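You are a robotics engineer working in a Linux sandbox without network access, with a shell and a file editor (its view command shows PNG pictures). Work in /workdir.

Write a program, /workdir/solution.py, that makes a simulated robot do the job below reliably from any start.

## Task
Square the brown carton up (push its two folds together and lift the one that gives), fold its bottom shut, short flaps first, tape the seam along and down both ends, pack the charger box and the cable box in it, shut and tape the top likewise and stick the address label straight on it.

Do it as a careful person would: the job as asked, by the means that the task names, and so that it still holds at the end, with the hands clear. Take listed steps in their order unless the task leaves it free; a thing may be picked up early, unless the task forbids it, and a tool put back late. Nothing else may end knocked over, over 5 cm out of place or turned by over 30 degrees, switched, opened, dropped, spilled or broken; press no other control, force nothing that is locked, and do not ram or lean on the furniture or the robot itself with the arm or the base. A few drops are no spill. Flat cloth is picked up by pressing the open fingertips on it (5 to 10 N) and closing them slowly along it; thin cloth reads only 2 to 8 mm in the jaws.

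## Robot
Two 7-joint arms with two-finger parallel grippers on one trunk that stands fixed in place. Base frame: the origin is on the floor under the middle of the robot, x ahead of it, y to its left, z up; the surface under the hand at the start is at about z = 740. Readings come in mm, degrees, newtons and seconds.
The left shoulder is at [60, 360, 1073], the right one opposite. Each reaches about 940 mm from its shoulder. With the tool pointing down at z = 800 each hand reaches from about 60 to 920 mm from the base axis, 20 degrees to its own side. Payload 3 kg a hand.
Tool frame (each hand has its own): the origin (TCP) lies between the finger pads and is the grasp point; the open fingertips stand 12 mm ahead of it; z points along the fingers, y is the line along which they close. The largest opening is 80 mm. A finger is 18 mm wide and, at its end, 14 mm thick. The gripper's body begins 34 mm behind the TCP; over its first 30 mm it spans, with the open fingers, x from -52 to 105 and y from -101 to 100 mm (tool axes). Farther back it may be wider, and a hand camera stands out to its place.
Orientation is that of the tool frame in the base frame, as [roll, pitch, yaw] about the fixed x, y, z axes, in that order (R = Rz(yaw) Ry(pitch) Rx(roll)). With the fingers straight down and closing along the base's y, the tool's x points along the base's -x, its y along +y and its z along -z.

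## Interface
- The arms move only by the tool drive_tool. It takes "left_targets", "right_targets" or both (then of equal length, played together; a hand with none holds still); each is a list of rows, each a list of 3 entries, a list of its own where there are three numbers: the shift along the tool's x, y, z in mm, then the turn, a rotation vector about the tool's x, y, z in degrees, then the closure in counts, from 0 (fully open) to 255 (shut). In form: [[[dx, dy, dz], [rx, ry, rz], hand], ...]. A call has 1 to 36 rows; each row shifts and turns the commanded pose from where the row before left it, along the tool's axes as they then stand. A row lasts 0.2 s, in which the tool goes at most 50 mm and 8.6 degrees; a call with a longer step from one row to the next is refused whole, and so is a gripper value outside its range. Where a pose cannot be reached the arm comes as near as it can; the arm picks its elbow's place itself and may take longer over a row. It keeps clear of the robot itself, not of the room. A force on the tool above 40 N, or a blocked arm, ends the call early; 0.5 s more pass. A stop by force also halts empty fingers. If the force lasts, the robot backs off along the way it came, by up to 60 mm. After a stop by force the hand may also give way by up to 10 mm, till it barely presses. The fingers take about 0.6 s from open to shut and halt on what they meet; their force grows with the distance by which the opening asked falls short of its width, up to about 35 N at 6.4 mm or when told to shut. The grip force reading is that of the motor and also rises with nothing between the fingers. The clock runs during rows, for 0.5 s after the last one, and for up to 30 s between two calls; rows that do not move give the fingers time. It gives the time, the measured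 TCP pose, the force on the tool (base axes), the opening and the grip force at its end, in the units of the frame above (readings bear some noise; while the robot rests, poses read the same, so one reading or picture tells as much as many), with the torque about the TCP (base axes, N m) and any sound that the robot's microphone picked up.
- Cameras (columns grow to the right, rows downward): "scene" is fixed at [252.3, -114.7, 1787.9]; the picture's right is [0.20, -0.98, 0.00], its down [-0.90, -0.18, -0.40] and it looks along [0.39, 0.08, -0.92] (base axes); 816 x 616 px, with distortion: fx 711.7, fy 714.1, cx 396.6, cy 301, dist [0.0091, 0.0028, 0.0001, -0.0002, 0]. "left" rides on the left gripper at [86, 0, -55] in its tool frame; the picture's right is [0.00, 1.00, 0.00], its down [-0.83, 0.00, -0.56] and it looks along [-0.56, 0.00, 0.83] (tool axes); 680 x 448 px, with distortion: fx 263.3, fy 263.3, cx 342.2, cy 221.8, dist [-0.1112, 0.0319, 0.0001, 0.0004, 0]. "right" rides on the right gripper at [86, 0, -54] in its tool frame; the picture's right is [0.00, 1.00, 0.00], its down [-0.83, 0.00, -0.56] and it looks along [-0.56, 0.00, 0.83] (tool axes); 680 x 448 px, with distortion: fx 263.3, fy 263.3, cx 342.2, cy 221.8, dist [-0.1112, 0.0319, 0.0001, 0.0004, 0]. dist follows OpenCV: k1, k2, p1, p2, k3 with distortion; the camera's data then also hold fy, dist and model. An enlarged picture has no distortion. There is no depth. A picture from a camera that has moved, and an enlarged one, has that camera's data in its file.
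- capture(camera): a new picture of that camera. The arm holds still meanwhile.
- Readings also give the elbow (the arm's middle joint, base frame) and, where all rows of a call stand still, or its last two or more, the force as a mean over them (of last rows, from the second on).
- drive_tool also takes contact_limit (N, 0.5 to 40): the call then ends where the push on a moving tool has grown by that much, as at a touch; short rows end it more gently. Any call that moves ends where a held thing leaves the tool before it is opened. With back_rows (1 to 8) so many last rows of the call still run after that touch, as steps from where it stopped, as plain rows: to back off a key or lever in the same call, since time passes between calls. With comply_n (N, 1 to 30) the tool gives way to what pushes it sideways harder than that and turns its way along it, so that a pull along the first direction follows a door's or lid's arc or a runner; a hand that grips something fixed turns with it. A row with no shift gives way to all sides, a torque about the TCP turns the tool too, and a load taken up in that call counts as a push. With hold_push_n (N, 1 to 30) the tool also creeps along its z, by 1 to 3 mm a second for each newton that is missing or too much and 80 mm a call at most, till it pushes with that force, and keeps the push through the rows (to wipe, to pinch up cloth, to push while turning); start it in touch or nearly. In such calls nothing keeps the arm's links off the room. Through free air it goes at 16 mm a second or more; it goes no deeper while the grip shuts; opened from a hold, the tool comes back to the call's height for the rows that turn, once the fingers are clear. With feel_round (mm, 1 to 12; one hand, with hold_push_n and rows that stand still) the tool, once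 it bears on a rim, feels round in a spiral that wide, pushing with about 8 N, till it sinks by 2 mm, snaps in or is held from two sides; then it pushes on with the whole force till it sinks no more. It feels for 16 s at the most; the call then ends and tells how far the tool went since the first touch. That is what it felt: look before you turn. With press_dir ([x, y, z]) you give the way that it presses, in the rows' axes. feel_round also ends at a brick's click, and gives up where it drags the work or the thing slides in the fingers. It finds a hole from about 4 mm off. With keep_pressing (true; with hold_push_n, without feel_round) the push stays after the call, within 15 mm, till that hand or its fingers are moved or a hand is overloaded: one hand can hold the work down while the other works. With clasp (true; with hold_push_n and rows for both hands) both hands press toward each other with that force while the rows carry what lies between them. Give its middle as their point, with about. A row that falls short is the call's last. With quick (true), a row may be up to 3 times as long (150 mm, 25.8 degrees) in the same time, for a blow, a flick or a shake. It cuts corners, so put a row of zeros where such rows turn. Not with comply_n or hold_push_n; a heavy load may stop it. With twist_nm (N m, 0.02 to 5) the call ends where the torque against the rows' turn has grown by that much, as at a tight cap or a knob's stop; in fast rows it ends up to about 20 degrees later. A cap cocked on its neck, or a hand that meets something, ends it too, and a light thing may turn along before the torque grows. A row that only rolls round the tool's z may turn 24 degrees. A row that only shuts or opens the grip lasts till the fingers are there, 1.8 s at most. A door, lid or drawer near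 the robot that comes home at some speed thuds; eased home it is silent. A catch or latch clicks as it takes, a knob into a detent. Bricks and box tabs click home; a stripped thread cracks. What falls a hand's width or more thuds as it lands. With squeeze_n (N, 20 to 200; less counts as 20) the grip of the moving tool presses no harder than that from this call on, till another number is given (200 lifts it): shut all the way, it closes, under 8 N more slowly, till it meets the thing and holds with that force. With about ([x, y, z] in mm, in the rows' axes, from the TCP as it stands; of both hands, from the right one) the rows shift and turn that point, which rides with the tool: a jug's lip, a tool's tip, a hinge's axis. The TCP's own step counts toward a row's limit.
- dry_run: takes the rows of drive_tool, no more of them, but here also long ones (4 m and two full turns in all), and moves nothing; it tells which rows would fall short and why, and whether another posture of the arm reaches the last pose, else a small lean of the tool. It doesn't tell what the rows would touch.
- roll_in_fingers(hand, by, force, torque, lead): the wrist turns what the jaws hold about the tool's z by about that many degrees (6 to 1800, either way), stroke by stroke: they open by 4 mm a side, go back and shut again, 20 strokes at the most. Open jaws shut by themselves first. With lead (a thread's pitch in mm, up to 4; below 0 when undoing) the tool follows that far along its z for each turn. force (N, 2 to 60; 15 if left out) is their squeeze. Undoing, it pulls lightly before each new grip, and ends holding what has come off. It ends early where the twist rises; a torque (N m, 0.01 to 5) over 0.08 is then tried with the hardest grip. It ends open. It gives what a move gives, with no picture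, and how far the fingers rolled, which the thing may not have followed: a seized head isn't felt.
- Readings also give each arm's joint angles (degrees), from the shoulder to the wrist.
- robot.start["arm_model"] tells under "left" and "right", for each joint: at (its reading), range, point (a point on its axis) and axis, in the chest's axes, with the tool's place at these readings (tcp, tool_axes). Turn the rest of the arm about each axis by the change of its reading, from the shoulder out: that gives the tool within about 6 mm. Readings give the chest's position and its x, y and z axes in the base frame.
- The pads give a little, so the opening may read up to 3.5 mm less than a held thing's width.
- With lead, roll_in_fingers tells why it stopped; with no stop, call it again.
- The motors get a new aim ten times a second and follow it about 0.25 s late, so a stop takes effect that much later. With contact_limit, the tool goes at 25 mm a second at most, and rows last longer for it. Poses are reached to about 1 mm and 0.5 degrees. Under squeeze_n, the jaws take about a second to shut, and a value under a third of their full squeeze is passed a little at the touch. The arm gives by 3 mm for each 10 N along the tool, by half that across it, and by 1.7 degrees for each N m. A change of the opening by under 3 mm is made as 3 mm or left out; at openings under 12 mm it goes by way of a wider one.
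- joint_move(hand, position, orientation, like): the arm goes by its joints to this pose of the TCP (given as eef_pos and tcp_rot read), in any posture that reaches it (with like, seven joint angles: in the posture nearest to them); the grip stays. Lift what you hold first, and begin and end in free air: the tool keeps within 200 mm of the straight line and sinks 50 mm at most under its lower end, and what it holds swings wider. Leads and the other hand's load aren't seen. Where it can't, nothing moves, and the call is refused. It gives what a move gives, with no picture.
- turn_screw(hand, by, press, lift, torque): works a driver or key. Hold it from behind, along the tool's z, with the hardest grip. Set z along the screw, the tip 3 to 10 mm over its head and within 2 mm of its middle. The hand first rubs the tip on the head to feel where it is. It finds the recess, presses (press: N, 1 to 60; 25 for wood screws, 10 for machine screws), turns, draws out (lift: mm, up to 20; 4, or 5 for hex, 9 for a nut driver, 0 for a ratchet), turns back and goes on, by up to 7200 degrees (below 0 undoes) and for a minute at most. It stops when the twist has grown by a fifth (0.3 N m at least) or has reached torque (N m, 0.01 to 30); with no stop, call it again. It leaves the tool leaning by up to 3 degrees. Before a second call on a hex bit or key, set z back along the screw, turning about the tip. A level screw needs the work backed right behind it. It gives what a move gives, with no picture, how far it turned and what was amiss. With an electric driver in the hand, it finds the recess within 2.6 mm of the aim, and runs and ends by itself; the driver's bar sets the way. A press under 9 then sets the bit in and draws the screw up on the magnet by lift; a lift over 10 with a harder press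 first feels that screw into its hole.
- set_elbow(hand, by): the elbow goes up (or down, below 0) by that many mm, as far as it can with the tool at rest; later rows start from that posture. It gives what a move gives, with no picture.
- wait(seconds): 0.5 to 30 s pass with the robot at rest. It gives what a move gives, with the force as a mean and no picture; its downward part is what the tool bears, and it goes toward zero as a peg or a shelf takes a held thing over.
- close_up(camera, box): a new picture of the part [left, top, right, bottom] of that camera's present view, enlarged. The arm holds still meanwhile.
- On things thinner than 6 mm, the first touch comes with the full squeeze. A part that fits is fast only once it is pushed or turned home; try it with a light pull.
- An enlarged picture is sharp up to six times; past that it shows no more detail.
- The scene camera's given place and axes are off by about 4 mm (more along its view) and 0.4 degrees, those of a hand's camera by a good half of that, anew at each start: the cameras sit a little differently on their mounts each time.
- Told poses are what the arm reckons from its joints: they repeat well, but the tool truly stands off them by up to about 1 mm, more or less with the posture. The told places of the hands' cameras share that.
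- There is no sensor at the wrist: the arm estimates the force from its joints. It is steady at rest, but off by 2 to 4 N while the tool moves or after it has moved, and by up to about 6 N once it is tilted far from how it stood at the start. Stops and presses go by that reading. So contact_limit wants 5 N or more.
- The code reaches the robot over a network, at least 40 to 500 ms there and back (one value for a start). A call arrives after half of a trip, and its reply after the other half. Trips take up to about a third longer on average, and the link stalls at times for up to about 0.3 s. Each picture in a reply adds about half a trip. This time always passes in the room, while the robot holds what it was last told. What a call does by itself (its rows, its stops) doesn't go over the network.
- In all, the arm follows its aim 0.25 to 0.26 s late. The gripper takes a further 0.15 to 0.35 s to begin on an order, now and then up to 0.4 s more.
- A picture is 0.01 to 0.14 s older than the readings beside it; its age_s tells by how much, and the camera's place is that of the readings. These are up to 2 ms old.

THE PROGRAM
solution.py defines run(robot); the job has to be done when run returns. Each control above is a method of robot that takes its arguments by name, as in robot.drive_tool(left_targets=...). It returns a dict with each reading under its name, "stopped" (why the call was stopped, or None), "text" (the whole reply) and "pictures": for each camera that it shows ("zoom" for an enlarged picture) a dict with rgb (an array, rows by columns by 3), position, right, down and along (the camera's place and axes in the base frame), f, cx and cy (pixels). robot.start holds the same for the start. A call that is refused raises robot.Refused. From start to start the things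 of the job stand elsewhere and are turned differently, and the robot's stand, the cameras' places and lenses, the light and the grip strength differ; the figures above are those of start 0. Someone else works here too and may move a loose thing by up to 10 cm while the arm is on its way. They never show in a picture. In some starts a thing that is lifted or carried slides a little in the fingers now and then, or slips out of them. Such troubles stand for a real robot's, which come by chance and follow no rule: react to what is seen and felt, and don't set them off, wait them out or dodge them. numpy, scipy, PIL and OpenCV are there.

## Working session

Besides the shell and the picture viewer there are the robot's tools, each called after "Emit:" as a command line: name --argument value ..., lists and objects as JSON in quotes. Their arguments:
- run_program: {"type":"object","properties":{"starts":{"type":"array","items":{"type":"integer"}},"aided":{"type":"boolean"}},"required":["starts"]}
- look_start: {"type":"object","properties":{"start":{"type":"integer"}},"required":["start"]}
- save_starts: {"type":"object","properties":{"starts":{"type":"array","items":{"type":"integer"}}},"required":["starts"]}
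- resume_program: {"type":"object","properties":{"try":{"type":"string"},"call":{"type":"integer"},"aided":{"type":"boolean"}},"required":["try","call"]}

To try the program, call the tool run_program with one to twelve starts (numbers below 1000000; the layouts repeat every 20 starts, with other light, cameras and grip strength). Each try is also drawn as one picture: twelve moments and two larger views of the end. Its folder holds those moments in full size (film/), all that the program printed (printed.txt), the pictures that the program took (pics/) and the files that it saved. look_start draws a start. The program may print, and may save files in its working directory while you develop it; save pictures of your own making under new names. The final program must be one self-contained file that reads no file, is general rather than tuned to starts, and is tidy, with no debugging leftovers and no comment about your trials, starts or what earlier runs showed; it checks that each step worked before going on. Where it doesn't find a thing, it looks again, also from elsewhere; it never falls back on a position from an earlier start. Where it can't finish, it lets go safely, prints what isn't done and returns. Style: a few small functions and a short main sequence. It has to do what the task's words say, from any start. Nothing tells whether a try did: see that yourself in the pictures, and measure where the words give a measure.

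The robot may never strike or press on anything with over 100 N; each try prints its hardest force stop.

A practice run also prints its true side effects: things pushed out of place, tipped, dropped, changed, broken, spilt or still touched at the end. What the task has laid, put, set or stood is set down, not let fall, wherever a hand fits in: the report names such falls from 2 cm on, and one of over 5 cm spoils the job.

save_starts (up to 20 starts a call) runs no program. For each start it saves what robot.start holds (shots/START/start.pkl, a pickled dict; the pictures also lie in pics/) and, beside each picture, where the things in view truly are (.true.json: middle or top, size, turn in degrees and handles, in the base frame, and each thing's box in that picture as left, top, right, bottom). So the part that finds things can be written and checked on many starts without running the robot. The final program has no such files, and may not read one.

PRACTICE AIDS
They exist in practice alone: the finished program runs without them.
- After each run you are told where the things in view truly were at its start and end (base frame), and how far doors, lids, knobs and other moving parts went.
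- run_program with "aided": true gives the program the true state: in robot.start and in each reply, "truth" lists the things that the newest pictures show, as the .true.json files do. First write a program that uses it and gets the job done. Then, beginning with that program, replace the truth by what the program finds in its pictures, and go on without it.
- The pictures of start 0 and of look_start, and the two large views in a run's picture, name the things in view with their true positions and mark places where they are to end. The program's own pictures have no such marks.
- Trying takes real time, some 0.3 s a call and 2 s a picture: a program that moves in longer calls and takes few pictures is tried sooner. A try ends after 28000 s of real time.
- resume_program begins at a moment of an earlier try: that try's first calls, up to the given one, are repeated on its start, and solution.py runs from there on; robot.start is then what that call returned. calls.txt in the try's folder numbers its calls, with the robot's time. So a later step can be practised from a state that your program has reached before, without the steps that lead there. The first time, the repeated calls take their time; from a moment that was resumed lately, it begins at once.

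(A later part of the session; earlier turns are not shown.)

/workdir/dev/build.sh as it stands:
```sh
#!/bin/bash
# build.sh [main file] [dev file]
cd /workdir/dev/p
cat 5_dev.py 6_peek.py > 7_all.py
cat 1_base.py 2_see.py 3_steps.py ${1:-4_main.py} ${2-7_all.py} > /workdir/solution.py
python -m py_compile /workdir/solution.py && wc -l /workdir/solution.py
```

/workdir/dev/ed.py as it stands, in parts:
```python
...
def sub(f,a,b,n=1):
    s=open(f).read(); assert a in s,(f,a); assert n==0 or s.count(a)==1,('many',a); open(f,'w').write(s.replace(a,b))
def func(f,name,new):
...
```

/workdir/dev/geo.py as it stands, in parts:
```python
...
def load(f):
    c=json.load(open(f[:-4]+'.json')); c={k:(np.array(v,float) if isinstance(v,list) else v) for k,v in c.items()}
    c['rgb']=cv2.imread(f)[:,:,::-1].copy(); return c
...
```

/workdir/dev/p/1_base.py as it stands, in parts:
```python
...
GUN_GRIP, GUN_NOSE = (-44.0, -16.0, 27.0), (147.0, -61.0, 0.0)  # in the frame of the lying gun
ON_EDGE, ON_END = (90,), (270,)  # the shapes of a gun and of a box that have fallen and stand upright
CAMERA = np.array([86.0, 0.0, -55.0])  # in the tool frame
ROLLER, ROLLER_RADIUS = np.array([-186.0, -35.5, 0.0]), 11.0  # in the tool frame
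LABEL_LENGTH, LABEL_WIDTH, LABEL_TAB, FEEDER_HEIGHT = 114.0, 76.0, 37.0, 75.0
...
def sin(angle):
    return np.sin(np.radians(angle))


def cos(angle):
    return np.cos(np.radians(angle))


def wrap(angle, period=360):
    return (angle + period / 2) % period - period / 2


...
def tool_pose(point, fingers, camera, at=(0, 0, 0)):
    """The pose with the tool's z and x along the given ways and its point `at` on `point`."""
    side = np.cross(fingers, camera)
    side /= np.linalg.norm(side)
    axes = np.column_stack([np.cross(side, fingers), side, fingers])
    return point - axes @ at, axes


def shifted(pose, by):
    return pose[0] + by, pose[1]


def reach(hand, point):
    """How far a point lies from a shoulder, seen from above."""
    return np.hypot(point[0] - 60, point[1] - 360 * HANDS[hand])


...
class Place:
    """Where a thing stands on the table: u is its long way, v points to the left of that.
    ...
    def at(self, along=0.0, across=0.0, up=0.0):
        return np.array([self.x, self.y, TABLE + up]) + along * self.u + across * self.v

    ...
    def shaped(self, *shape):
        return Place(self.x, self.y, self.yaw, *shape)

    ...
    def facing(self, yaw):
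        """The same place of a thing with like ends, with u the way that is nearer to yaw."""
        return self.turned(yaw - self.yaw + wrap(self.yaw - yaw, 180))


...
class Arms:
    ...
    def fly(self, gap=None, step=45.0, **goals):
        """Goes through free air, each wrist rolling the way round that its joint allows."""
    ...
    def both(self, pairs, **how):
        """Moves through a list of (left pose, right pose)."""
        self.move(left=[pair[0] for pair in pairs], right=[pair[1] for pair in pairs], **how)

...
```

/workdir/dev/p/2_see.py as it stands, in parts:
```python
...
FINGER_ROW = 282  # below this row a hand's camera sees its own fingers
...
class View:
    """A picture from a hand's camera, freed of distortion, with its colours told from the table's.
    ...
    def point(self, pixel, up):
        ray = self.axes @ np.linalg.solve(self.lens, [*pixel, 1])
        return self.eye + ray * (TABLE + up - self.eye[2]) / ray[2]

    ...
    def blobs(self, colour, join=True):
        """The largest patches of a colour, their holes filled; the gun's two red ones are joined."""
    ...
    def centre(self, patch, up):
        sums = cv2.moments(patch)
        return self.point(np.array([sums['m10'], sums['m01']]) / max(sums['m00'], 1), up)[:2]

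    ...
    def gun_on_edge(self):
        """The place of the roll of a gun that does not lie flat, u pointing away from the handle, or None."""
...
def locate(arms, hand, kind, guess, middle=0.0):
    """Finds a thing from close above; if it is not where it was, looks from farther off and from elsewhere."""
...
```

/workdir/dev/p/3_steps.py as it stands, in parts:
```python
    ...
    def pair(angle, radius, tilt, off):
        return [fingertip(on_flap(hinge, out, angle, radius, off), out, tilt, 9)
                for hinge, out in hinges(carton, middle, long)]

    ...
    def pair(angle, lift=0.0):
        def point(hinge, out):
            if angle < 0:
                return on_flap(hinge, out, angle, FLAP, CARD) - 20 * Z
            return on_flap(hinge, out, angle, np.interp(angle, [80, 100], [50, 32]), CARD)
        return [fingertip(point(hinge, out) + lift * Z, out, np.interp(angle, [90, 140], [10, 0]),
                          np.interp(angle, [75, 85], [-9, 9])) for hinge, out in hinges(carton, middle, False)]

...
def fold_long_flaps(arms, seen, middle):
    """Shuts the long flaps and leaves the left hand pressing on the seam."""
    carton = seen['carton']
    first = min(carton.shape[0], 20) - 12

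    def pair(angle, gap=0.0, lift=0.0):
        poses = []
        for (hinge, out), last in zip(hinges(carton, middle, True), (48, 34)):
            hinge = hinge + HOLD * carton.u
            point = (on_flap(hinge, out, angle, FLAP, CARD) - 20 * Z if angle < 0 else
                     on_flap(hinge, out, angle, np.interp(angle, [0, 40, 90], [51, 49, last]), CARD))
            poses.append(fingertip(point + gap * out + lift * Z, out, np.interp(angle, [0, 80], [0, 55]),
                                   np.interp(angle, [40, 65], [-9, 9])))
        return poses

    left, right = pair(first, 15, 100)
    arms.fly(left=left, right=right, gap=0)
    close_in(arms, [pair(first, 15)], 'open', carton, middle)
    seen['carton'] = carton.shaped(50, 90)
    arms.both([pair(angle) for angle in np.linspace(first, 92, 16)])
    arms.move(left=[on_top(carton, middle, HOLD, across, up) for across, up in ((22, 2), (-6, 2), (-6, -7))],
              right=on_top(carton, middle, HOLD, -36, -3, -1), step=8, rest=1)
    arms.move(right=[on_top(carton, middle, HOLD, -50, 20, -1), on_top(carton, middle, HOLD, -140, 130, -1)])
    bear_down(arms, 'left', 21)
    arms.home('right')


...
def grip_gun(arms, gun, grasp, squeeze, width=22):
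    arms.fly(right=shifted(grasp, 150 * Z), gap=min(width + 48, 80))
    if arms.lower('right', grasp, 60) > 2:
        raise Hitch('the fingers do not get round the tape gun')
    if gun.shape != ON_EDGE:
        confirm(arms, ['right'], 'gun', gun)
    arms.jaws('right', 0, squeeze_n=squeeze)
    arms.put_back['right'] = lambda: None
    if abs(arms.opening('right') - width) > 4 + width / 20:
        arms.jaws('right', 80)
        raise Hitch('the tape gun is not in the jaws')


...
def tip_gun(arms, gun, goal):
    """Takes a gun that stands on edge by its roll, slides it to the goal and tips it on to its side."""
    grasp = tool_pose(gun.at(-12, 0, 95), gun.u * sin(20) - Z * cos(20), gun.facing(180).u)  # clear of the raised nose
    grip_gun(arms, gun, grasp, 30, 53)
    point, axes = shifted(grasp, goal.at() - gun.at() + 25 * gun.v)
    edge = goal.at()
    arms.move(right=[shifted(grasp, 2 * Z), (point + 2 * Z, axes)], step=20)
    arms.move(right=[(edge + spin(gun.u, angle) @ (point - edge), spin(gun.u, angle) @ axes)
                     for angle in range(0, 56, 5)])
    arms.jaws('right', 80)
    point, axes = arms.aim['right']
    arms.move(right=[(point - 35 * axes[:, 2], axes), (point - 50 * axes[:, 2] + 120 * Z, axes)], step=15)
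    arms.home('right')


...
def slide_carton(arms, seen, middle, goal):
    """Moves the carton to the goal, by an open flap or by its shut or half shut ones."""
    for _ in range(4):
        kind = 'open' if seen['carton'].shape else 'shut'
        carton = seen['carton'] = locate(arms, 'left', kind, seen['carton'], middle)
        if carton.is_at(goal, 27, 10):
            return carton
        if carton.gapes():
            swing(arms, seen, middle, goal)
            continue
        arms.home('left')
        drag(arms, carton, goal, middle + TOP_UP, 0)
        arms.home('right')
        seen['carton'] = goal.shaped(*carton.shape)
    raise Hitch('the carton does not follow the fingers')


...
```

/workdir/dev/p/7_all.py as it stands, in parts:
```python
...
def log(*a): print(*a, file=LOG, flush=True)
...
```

View /workdir/pics/m.png

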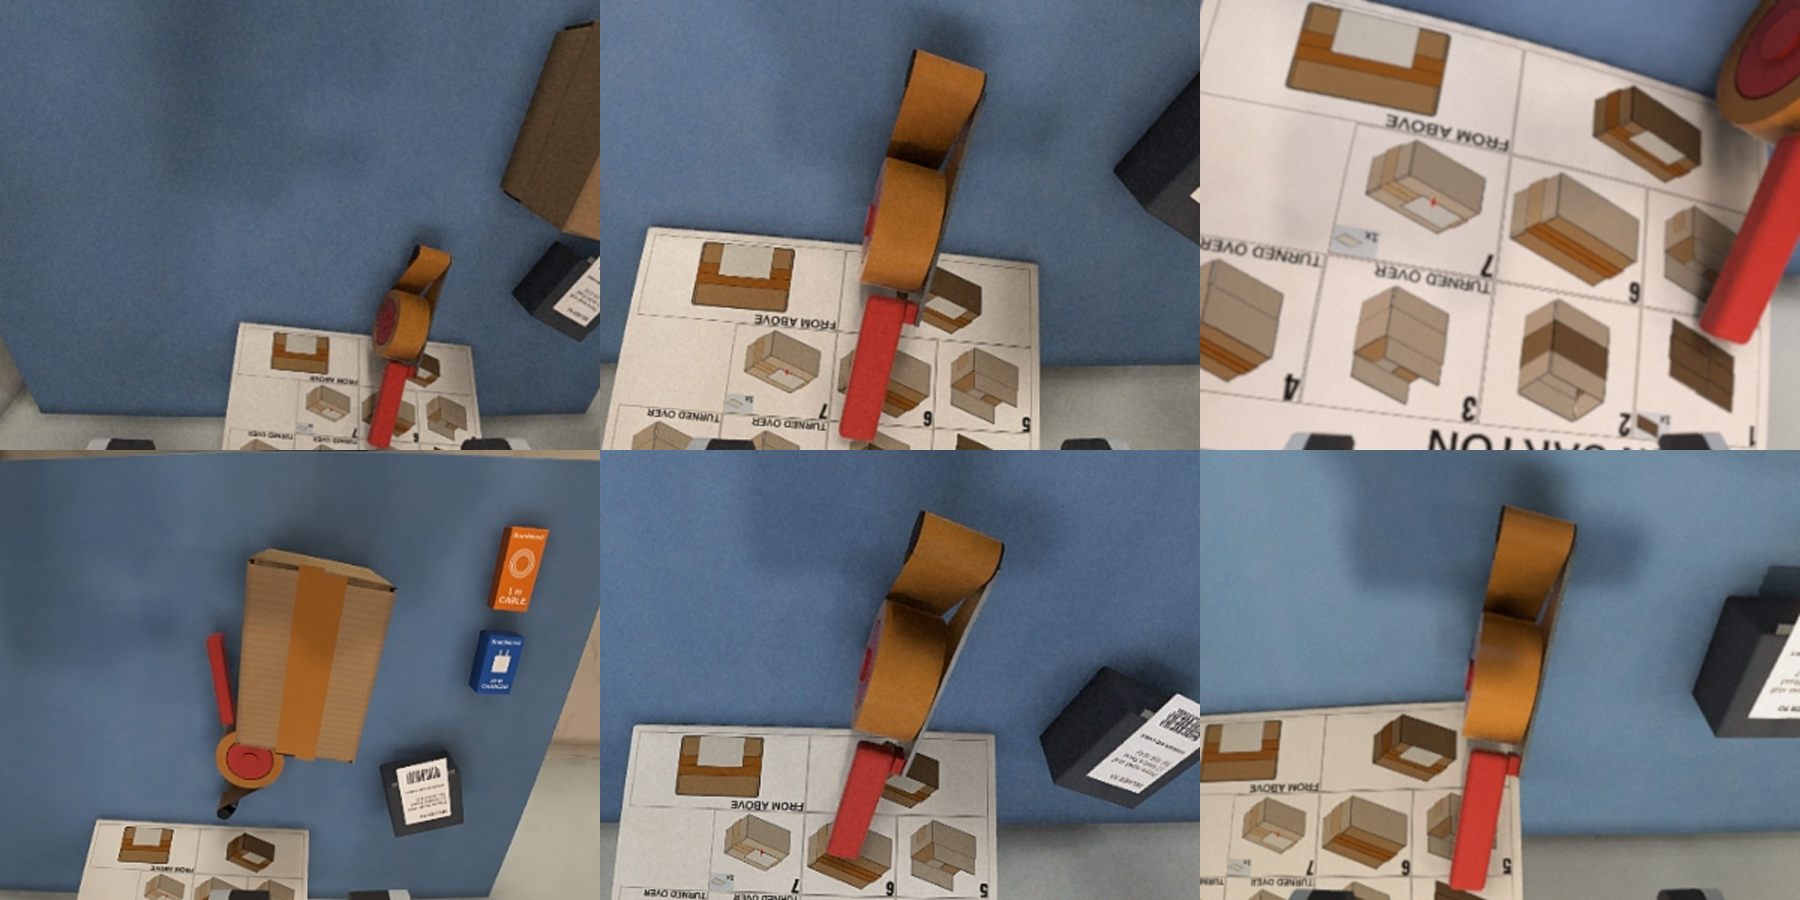

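```bash
cd /workdir/dev; cat vtest.py | head -20; python - <<'E'
from vtest import *
ims=[]
for r,n in (('069_start312',180),('069_start312',182),('069_start312',184),('069_start312',186)):
    d=pickle.load(open(f'/workdir/runs/{r}/look_{n:03d}.pkl','rb')); v=View(d['pic'],d['offset'])
    im=cv2.undistort(d['pic']['rgb'],v.lens,d['pic']['dist'])[:FINGER_ROW,:,::-1].copy()
    for col,c in (('red',(255,0,255)),('orange',(0,255,0))):
        for i,b in enumerate(v.blobs(col,join=False)):
            cs=cv2.findContours(b,cv2.RETR_EXTERNAL,cv2.CHAIN_APPROX_SIMPLE)[0]; cv2.drawContours(im,cs,-1,c,1)
            cv2.putText(im,str(i),tuple(cs[0][0][0].tolist()),0,0.5,c,1)
    ims.append(cv2.resize(im,None,fx=1.3,fy=1.3))
cv2.imwrite('/workdir/pics/m.png',np.vstack([np.hstack(ims[i:i+2]) for i in (0,2)]))
E
grep -vE '^#' /workdir/runs/069_start315/log.txt | sed -n '/DROP 142/,+14p'
```

```text
import sys,glob,json,time,pickle; sys.path.insert(0,'/workdir/dev')
import numpy as np,cv2,itertools
from geo import load
P='/workdir/dev/p/'
G={'itertools':itertools}; exec(compile(''.join(open(P+f).read() for f in ('1_base.py','2_see.py','3_steps.py')),'sol','exec'),G); globals().update({k:v for k,v in G.items() if k[0]!='_'})
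def truth(n):
    T={}
    for f in glob.glob(f'/workdir/shots/{n}/pics/*.true.json'):
        for v in json.load(open(f)).values():
            if isinstance(v,list): T.update({t['name']:t for t in v if isinstance(t,dict)})
    o={}
    for k,nm,d in (('charger','charger box',90),('cable','cable box',90),('label','address label',90),('gun','red tape gun',0)):
        if nm in T: o[k]=Place(*T[nm]['centre'][:2],T[nm]['yaw']+d)
    if 'brown carton' in T: t=T['brown carton']; p=np.array(t['centre'])+70*heading(t['yaw']); o['flat']=Place(p[0],p[1],t['yaw'])
    return o
def overlay(pic,v,items):
    im=cv2.undistort(pic['rgb'],v.lens,pic['dist'])[:FINGER_ROW,:,::-1].copy()
    for p,kind,mid in items:
        d=v.silhouette(kind,p,mid); cv2.drawContours(im,cv2.findContours((d>128).astype('u1'),cv2.RETR_LIST,cv2.CHAIN_APPROX_NONE)[0],-1,(0,255,0),1)
    return im
DROP 142 ['lay_tape'] [ 312.    5. 1078.]
HITCH ['shut_and_tape:1211', 'lay_tape:1189', 'roll:1166'] practice drop
@247 t584 r gun 665,-137,4,0 iou 0.95
@249 t590 l open 523,-36,-9,16,62 iou 0.89
@251 t595 l open 523,-36,-9,16,67 iou 0.89
?255 confirm swing open 113971 110406 ratio 1.03
HITCH ['shut_and_tape:1201', 'recover_gun:1117', 'slide_carton:1135'] the flap is not in the jaws
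@264 t624 r gun 665,-137,4,0 iou 0.94
@266 t631 l open 523,-36,-9,17,70 iou 0.89
@268 t636 l open 523,-36,-9,16,64 iou 0.89
?272 confirm swing open 113956 109779 ratio 1.04
HITCH ['shut_and_tape:1201', 'recover_gun:1117', 'slide_carton:1135'] the flap is not in the jaws
@281 t666 r gun 665,-137,4,0 iou 0.94
@283 t671 l open 523,-36,-9,14,68 iou 0.89
@285 t676 l open 523,-36,-9,15,81 iou 0.89
```

View /workdir/pics/m.png

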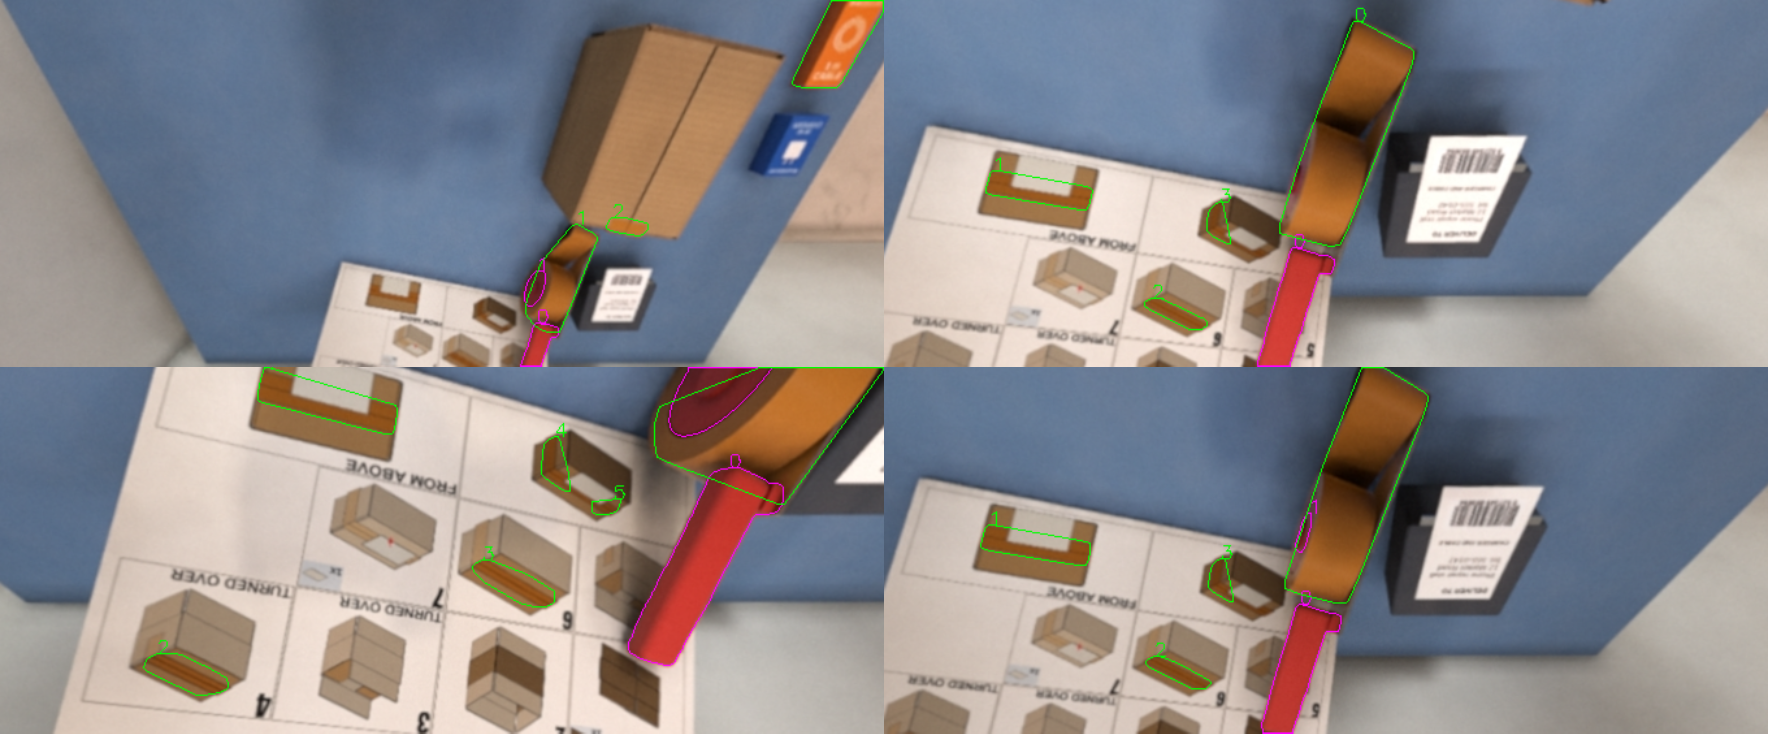

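```bash
cd /workdir/dev; cat ed.py; cp -r p p_bak_069; python - <<'E'
from ed import *
func(V,'gun_on_edge','''    def gun_on_edge(self):
        """The place of the roll of a gun that does not lie flat, u pointing away from the handle, or None."""
        for red, tape in itertools.product(self.blobs('red', join=False)[:1], self.blobs('orange')):
            if np.any(tape & cv2.dilate(red, np.ones((31, 31)))):
                handle = self.centre(red, 50)
                way = self.centre(tape, 95) - handle
                way /= np.hypot(*way)
                back = min((self.point(pixel, 75)[:2] - handle) @ way for pixel in np.argwhere(tape.T)[::5])
                return Place(*(handle + way * (back + 62)), np.degrees(np.arctan2(way[1], way[0])), *ON_EDGE)
        return None
''')
E
sed -n '/def gun_on_edge/,/def by_slits/p' p/2_see.py
```

```text
B,T,S,M,V=['/workdir/dev/p/'+f for f in ('1_base.py','2_truth.py','3_steps.py','4_main.py','2_see.py')]
def sub(f,a,b,n=1):
    s=open(f).read(); assert a in s,(f,a); assert n==0 or s.count(a)==1,('many',a); open(f,'w').write(s.replace(a,b))
def func(f,name,new):
    import re
    s=open(f).read(); m=re.search(r'^def '+name+r'\(.*?(?=^\S|\Z)',s.replace('def '+name+'(','def '+name+'(',1),re.S|re.M) if 0 else None
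    i=s.index('\ndef '+name+'(')+1; j=i+1
    while True:
        j=s.find('\n',j)+1
        if j==0 or j>=len(s): j=len(s); break
        if s[j] not in ' \n': break
    open(f,'w').write(s[:i]+(new.strip('\n')+'\n\n\n' if new.strip() else '')+s[j:])
    def gun_on_edge(self):
        """The place of the roll of a gun that does not lie flat, u pointing away from the handle, or None."""
        for handle in [self.centre(blob, 35) for blob in self.blobs('red', join=False)[:1]]:
            for tape in self.blobs('orange'):
                way = self.centre(tape, 95) - handle
                if np.hypot(*way) < 300:
                    way /= np.hypot(*way)
                    back = min((self.point(pixel, 75)[:2] - handle) @ way for pixel in np.argwhere(tape.T)[::5])
                    return Place(*(handle + way * (back + 62)), np.degrees(np.arctan2(way[1], way[0])), *ON_EDGE)
        return None

    def by_slits(self, flat):Traceback (most recent call last):
  File "<stdin>", line 2, in <module>
  File "/workdir/dev/ed.py", line 7, in func
    i=s.index('\ndef '+name+'(')+1; j=i+1
      ~~~~~~~^^^^^^^^^^^^^^^^^^^
ValueError: substring not found
```

```bash
cd /workdir/dev; cat > t38.py <<'E'
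# on-edge estimates over all saved looks that were on edge
from vtest import *
import re
for lg in sorted(glob.glob('/workdir/runs/06[6-9]*/log.txt')):
    seen=set()
    for m in re.finditer(r'^@(\d+) t\d+ r gun (-?\d+),(-?\d+),(-?\d+),90 ',open(lg).read(),re.M):
        n,x,y,a=map(int,m.groups()); k=(x//15,y//15,a//10)
        if k in seen: continue
        seen.add(k)
        d=pickle.load(open(lg[:-7]+f'look_{n:03d}.pkl','rb')); p=View(d['pic'],d['offset']).gun_on_edge()
        print(lg[14:-8],n,(x,y,a),p and np.round([p.x-x,p.y-y,wrap(p.yaw-a)]).astype(int))
E
python - <<'E'
from ed import *
s=open(V).read(); i=s.index("        for handle in [self.centre(blob, 35)"); j=s.index("        return None\n\n    def by_slits")
s=s[:i]+'''        for tape, red in itertools.product(self.blobs('orange'), self.blobs('red', join=False)):
            if np.any(red & cv2.dilate(tape, np.ones((31, 31)))) and (red & tape).sum() < red.sum() / 2:
                handle = self.centre(red, 35)
                way = self.centre(tape, 95) - handle
                way /= np.hypot(*way)
                back = min((self.point(pixel, 75)[:2] - handle) @ way for pixel in np.argwhere(tape.T)[::5])
                return Place(*(handle + way * (back + 62)), np.degrees(np.arctan2(way[1], way[0])), *ON_EDGE)
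'''+s[j:]
open(V,'w').write(s)
E
python t38.py
```

```text
067_start225 176 (792, -205, 100) None
068_start300 409 (404, -332, 176) [0 0 0]
068_start300 411 (412, -331, 175) [0 0 0]
068_start300 511 (673, -307, 173) [0 0 0]
068_start301 535 (393, -328, 163) [0 0 0]
068_start301 537 (418, -333, 175) [0 0 0]
068_start301 549 (489, -370, 177) [0 0 0]
068_start301 563 (498, -363, 175) [0 0 0]
068_start302 445 (603, -223, -178) [0 0 0]
068_start302 459 (603, -223, 176) [0 0 0]
068_start302 567 (390, -326, 163) [0 0 0]
068_start302 569 (413, -331, 175) [0 0 0]
068_start302 666 (706, -75, -156) [0 0 0]
068_start302 680 (704, -88, -152) [0 0 0]
068_start302 725 (712, -85, -152) [0 0 0]
068_start303 546 (582, -257, -180) [0 0 0]
068_start303 561 (584, -256, 178) [0 0 0]
068_start303 670 (593, -228, -176) [0 0 0]
068_start303 688 (594, -227, 178) [0 0 0]
068_start304 436 (523, -450, 11) [0 0 0]
068_start304 438 (544, -445, 11) [0 0 0]
068_start304 449 (569, -481, -10) None
068_start304 451 (570, -492, -16) None
068_start304 544 (435, -330, 164) [0 0 0]
068_start304 546 (456, -334, 174) [0 0 0]
068_start306 439 (342, -307, 174) [0 0 0]
068_start306 541 (567, -390, 153) [0 0 0]
068_start306 553 (573, -393, 153) [0 0 0]
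068_start306 555 (571, -385, 152) [0 0 0]
068_start306 577 (589, -401, 153) [0 0 0]
068_start306 589 (599, -407, 153) [0 0 0]
068_start306 601 (611, -413, 153) [0 0 0]
068_start306 603 (607, -404, 151) [0 0 0]
068_start307 495 (535, -320, 169) [0 0 0]
068_start307 497 (545, -319, 175) [0 0 0]
068_start307 509 (622, -356, 177) [0 0 0]
068_start307 523 (614, -349, 176) [0 0 0]
068_start307 780 (502, -14, 99) [ 137 -316 -128]
068_start307 797 (629, -316, -25) [0 0 0]
068_start307 799 (648, -332, -29) [0 0 0]
068_start308 544 (785, -111, -178) [0 0 0]
068_start308 560 (783, -115, 170) [0 0 0]
068_start309 446 (613, -212, -176) [0 0 0]
068_start309 460 (612, -212, 177) [0 0 0]
068_start309 572 (399, -329, 165) [0 0 0]
068_start309 574 (422, -333, 176) [0 0 0]
069_start310 268 (221, -80, -11) [0 0 0]
069_start310 270 (204, -41, -8) None
069_start310 292 (221, -79, -10) [0 0 0]
069_start311 190 (790, -119, -178) [0 0 0]
069_start311 204 (794, -124, 170) [0 0 0]
069_start311 224 (797, -124, 170) [0 0 0]
069_start312 180 (818, -85, -177) [0 0 0]
069_start312 182 (951, -296, -115) [-154  210  -78]
069_start312 184 (832, -90, -152) [0 0 0]
069_start312 188 (831, -91, -153) [0 0 0]
069_start312 220 (796, -86, 167) [0 0 0]
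069_start313 210 (185, 135, -74) [0 0 0]
069_start313 212 (176, 114, -83) [0 0 0]
069_start313 316 (189, 122, -74) [0 0 0]
069_start314 295 (481, 174, 67) None
069_start314 348 (477, 166, 68) None
069_start314 397 (216, 2, 176) [0 0 0]
069_start314 399 (206, 4, 175) [0 0 0]
069_start314 421 (479, 131, 47) [-237 -133  130]
069_start314 446 (482, 132, 47) [-240 -134  131]
069_start316 168 (612, -349, -173) [0 0 0]
069_start316 170 (613, -343, -175) [0 0 0]
069_start316 378 (259, -174, 38) [0 0 0]
069_start316 380 (218, -104, 65) None
069_start316 450 (261, -172, 40) [0 0 0]
069_start317 238 (444, -321, 162) [0 0 0]
069_start317 240 (469, -324, 173) [0 0 0]
069_start317 396 (802, -69, 178) [0 0 0]
069_start317 413 (800, -75, 166) [0 0 0]
069_start317 441 (856, -74, 180) [0 0 0]
069_start317 443 (788, -73, 165) [0 0 0]
069_start318 173 (612, 34, -160) [0 0 0]
069_start318 231 (613, 39, -162) [0 0 0]
069_start319 196 (894, -270, 36) [0 0 0]
069_start319 357 (470, 22, -4) [0 0 0]
069_start319 373 (493, 126, 65) [-200 -139   87]
069_start319 375 (485, 87, 71) [-135  -80   40]
069_start319 389 (299, -26, 163) [0 0 0]
069_start319 391 (305, -24, 175) [0 0 0]
069_start320 172 (785, -91, -174) [0 0 0]
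069_start320 186 (772, -91, 172) [0 0 0]
069_start320 194 (786, -90, -174) [0 0 0]
069_start321 173 (537, -287, 172) [0 0 0]
069_start321 187 (545, -286, 174) [0 0 0]
069_start321 314 (418, -457, -143) [0 0 0]
069_start321 316 (424, -458, -141) [0 0 0]
```

```bash
cd /workdir/dev; cat > t39.py <<'E'
from vtest import *
ims=[]
for f in sys.argv[1:]:
    r,n=f.split(':'); d=pickle.load(open(f'/workdir/runs/{r}/look_{int(n):03d}.pkl','rb')); v=View(d['pic'],d['offset'])
    im=cv2.undistort(d['pic']['rgb'],v.lens,d['pic']['dist'])[:FINGER_ROW,:,::-1].copy()
    for col,c in (('red',(255,0,255)),('orange',(0,255,0))):
        for i,b in enumerate(v.blobs(col,join=False)):
            cs=cv2.findContours(b,cv2.RETR_EXTERNAL,cv2.CHAIN_APPROX_SIMPLE)[0]; cv2.drawContours(im,cs,-1,c,1)
            cv2.putText(im,str(i),tuple(cs[0][0][0].tolist()),0,0.5,c,1)
    ims.append(cv2.resize(im,None,fx=1.3,fy=1.3))
ims+=[0*ims[0]]*(len(ims)%2)
cv2.imwrite('/workdir/pics/m.png',np.vstack([np.hstack(ims[i:i+2]) for i in range(0,len(ims),2)]))
E
python t39.py 067_start225:176 068_start304:449 068_start304:451 069_start314:295
```

```text
(no output)
```

View /workdir/pics/m.png

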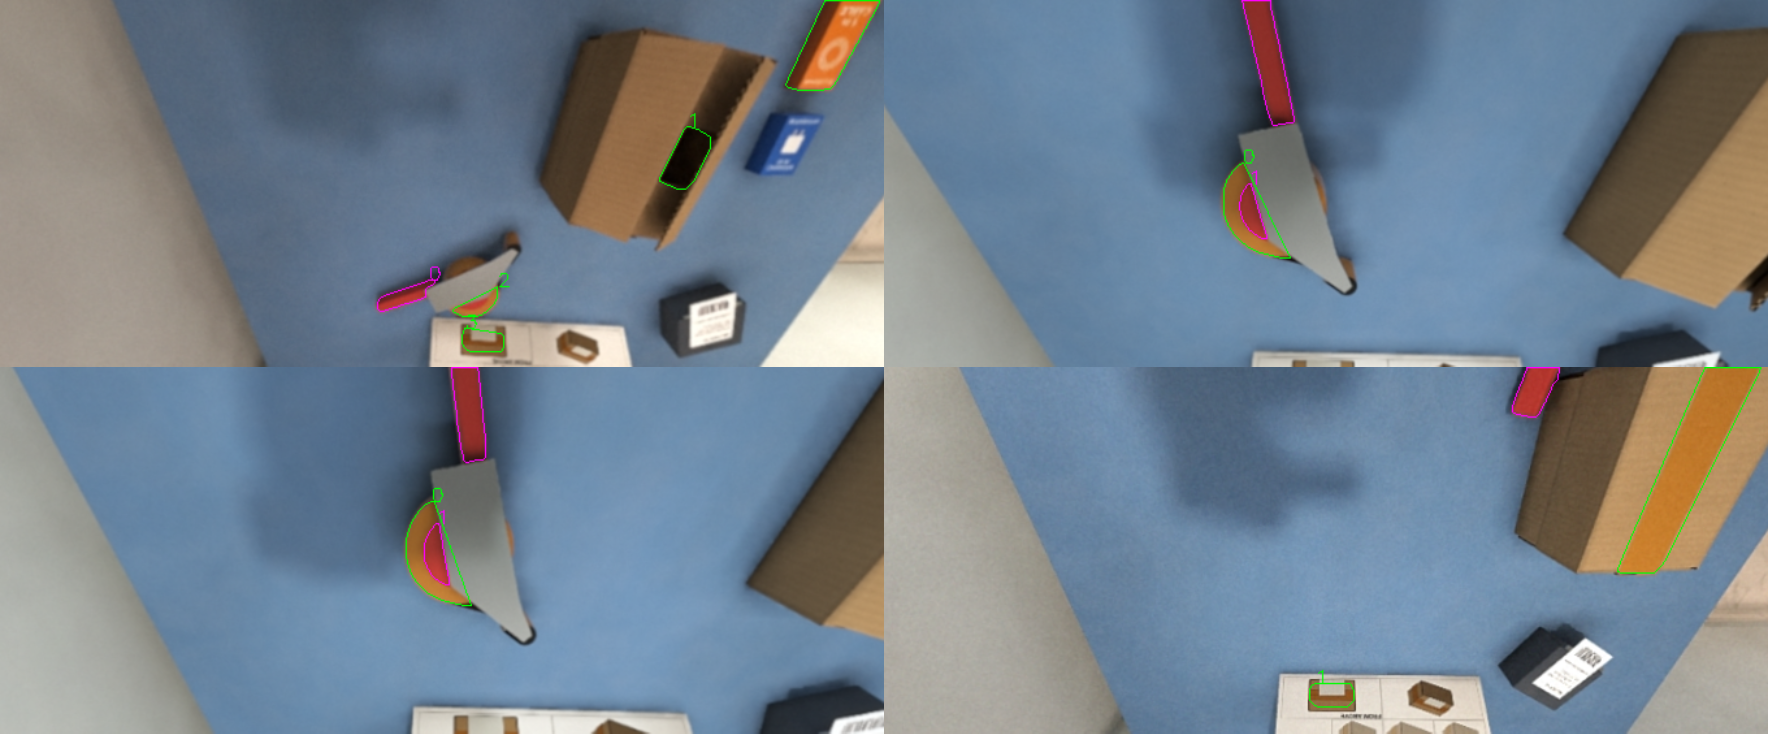

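```bash
cd /workdir/dev; python - <<'E'
from ed import *
sub(S,"""    grasp = tool_pose(gun.at(-12, 0, 95), gun.u * sin(20) - Z * cos(20), gun.facing(180).u)  # clear of the raised nose
""","""    pitch = np.interp(reach('right', gun.at()), [710, 740, 780, 840], [20, 0, 0, 20 * gun.u[0]])  # off the raised nose
    grasp = tool_pose(gun.at(-12, 0, 95), gun.u * sin(pitch) - Z * cos(pitch), gun.facing(180).u)
""")
sub(S,"""    arms.fly(right=shifted(grasp, 150 * Z), gap=min(width + 48, 80))""","""    arms.fly(right=shifted(grasp, 120 * Z), gap=min(width + 48, 80))""")
sub(B,"""ON_EDGE, ON_END = (90,), (270,)  # the shapes of a gun and of a box that have fallen and stand upright
""","""ON_EDGE, ON_END = (90,), (270,)  # the shapes of a gun and of a box that have fallen and stand upright
FOLDED = (50, 90)  # the shape of a carton whose flaps have all been folded and have sprung back
""")
sub(S,"""    seen['carton'] = carton.shaped(50, 90)
    arms.both([pair(angle) for angle in np.linspace(first, 92, 16)])
""","""    arms.both([pair(angle) for angle in np.linspace(first, 92, 16)])
    seen['carton'] = carton.shaped(*FOLDED)
""")
sub(S,"""        seen['carton'] = carton.shaped(50, 90)
        sag = raise_gun""","""        seen['carton'] = carton.shaped(*FOLDED)
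        sag = raise_gun""")
sub(S,"""        kind = 'open' if seen['carton'].shape else 'shut'
        carton = seen['carton'] = locate(arms, 'left', kind, seen['carton'], middle)
""","""        shape = seen['carton'].shape
        carton = locate(arms, 'left', 'open' if shape else 'shut', seen['carton'], middle)
        carton = seen['carton'] = carton.shaped(*shape) if shape == FOLDED else carton
""")
E
grep -n "def fold_long_flaps" -A6 p/3_steps.py; grep -h -A12 "HITCH.*\(lay_tape\|raise_gun\)" ../runs/06[89]*/log.txt | grep " l open" | awk '{print $5}' | cut -d, -f4 | sort -n | uniq -c | tr '\n' ';'
```

```text
366:def fold_long_flaps(arms, seen, middle):
367-    """Shuts the long flaps and leaves the left hand pressing on the seam."""
368-    carton = seen['carton']
369-    first = min(carton.shape[0], 20) - 12
370-
371-    def pair(angle, gap=0.0, lift=0.0):
372-        poses = []
      1 6;      1 8;      2 16;      1 47;      1 51;      1 53;      1 55;      1 56;      1 58;      1 83;      2 93;      1 95;      1 97;
```

```bash
cd /workdir/dev; ./build.sh
```

```text
1419 /workdir/solution.py
```

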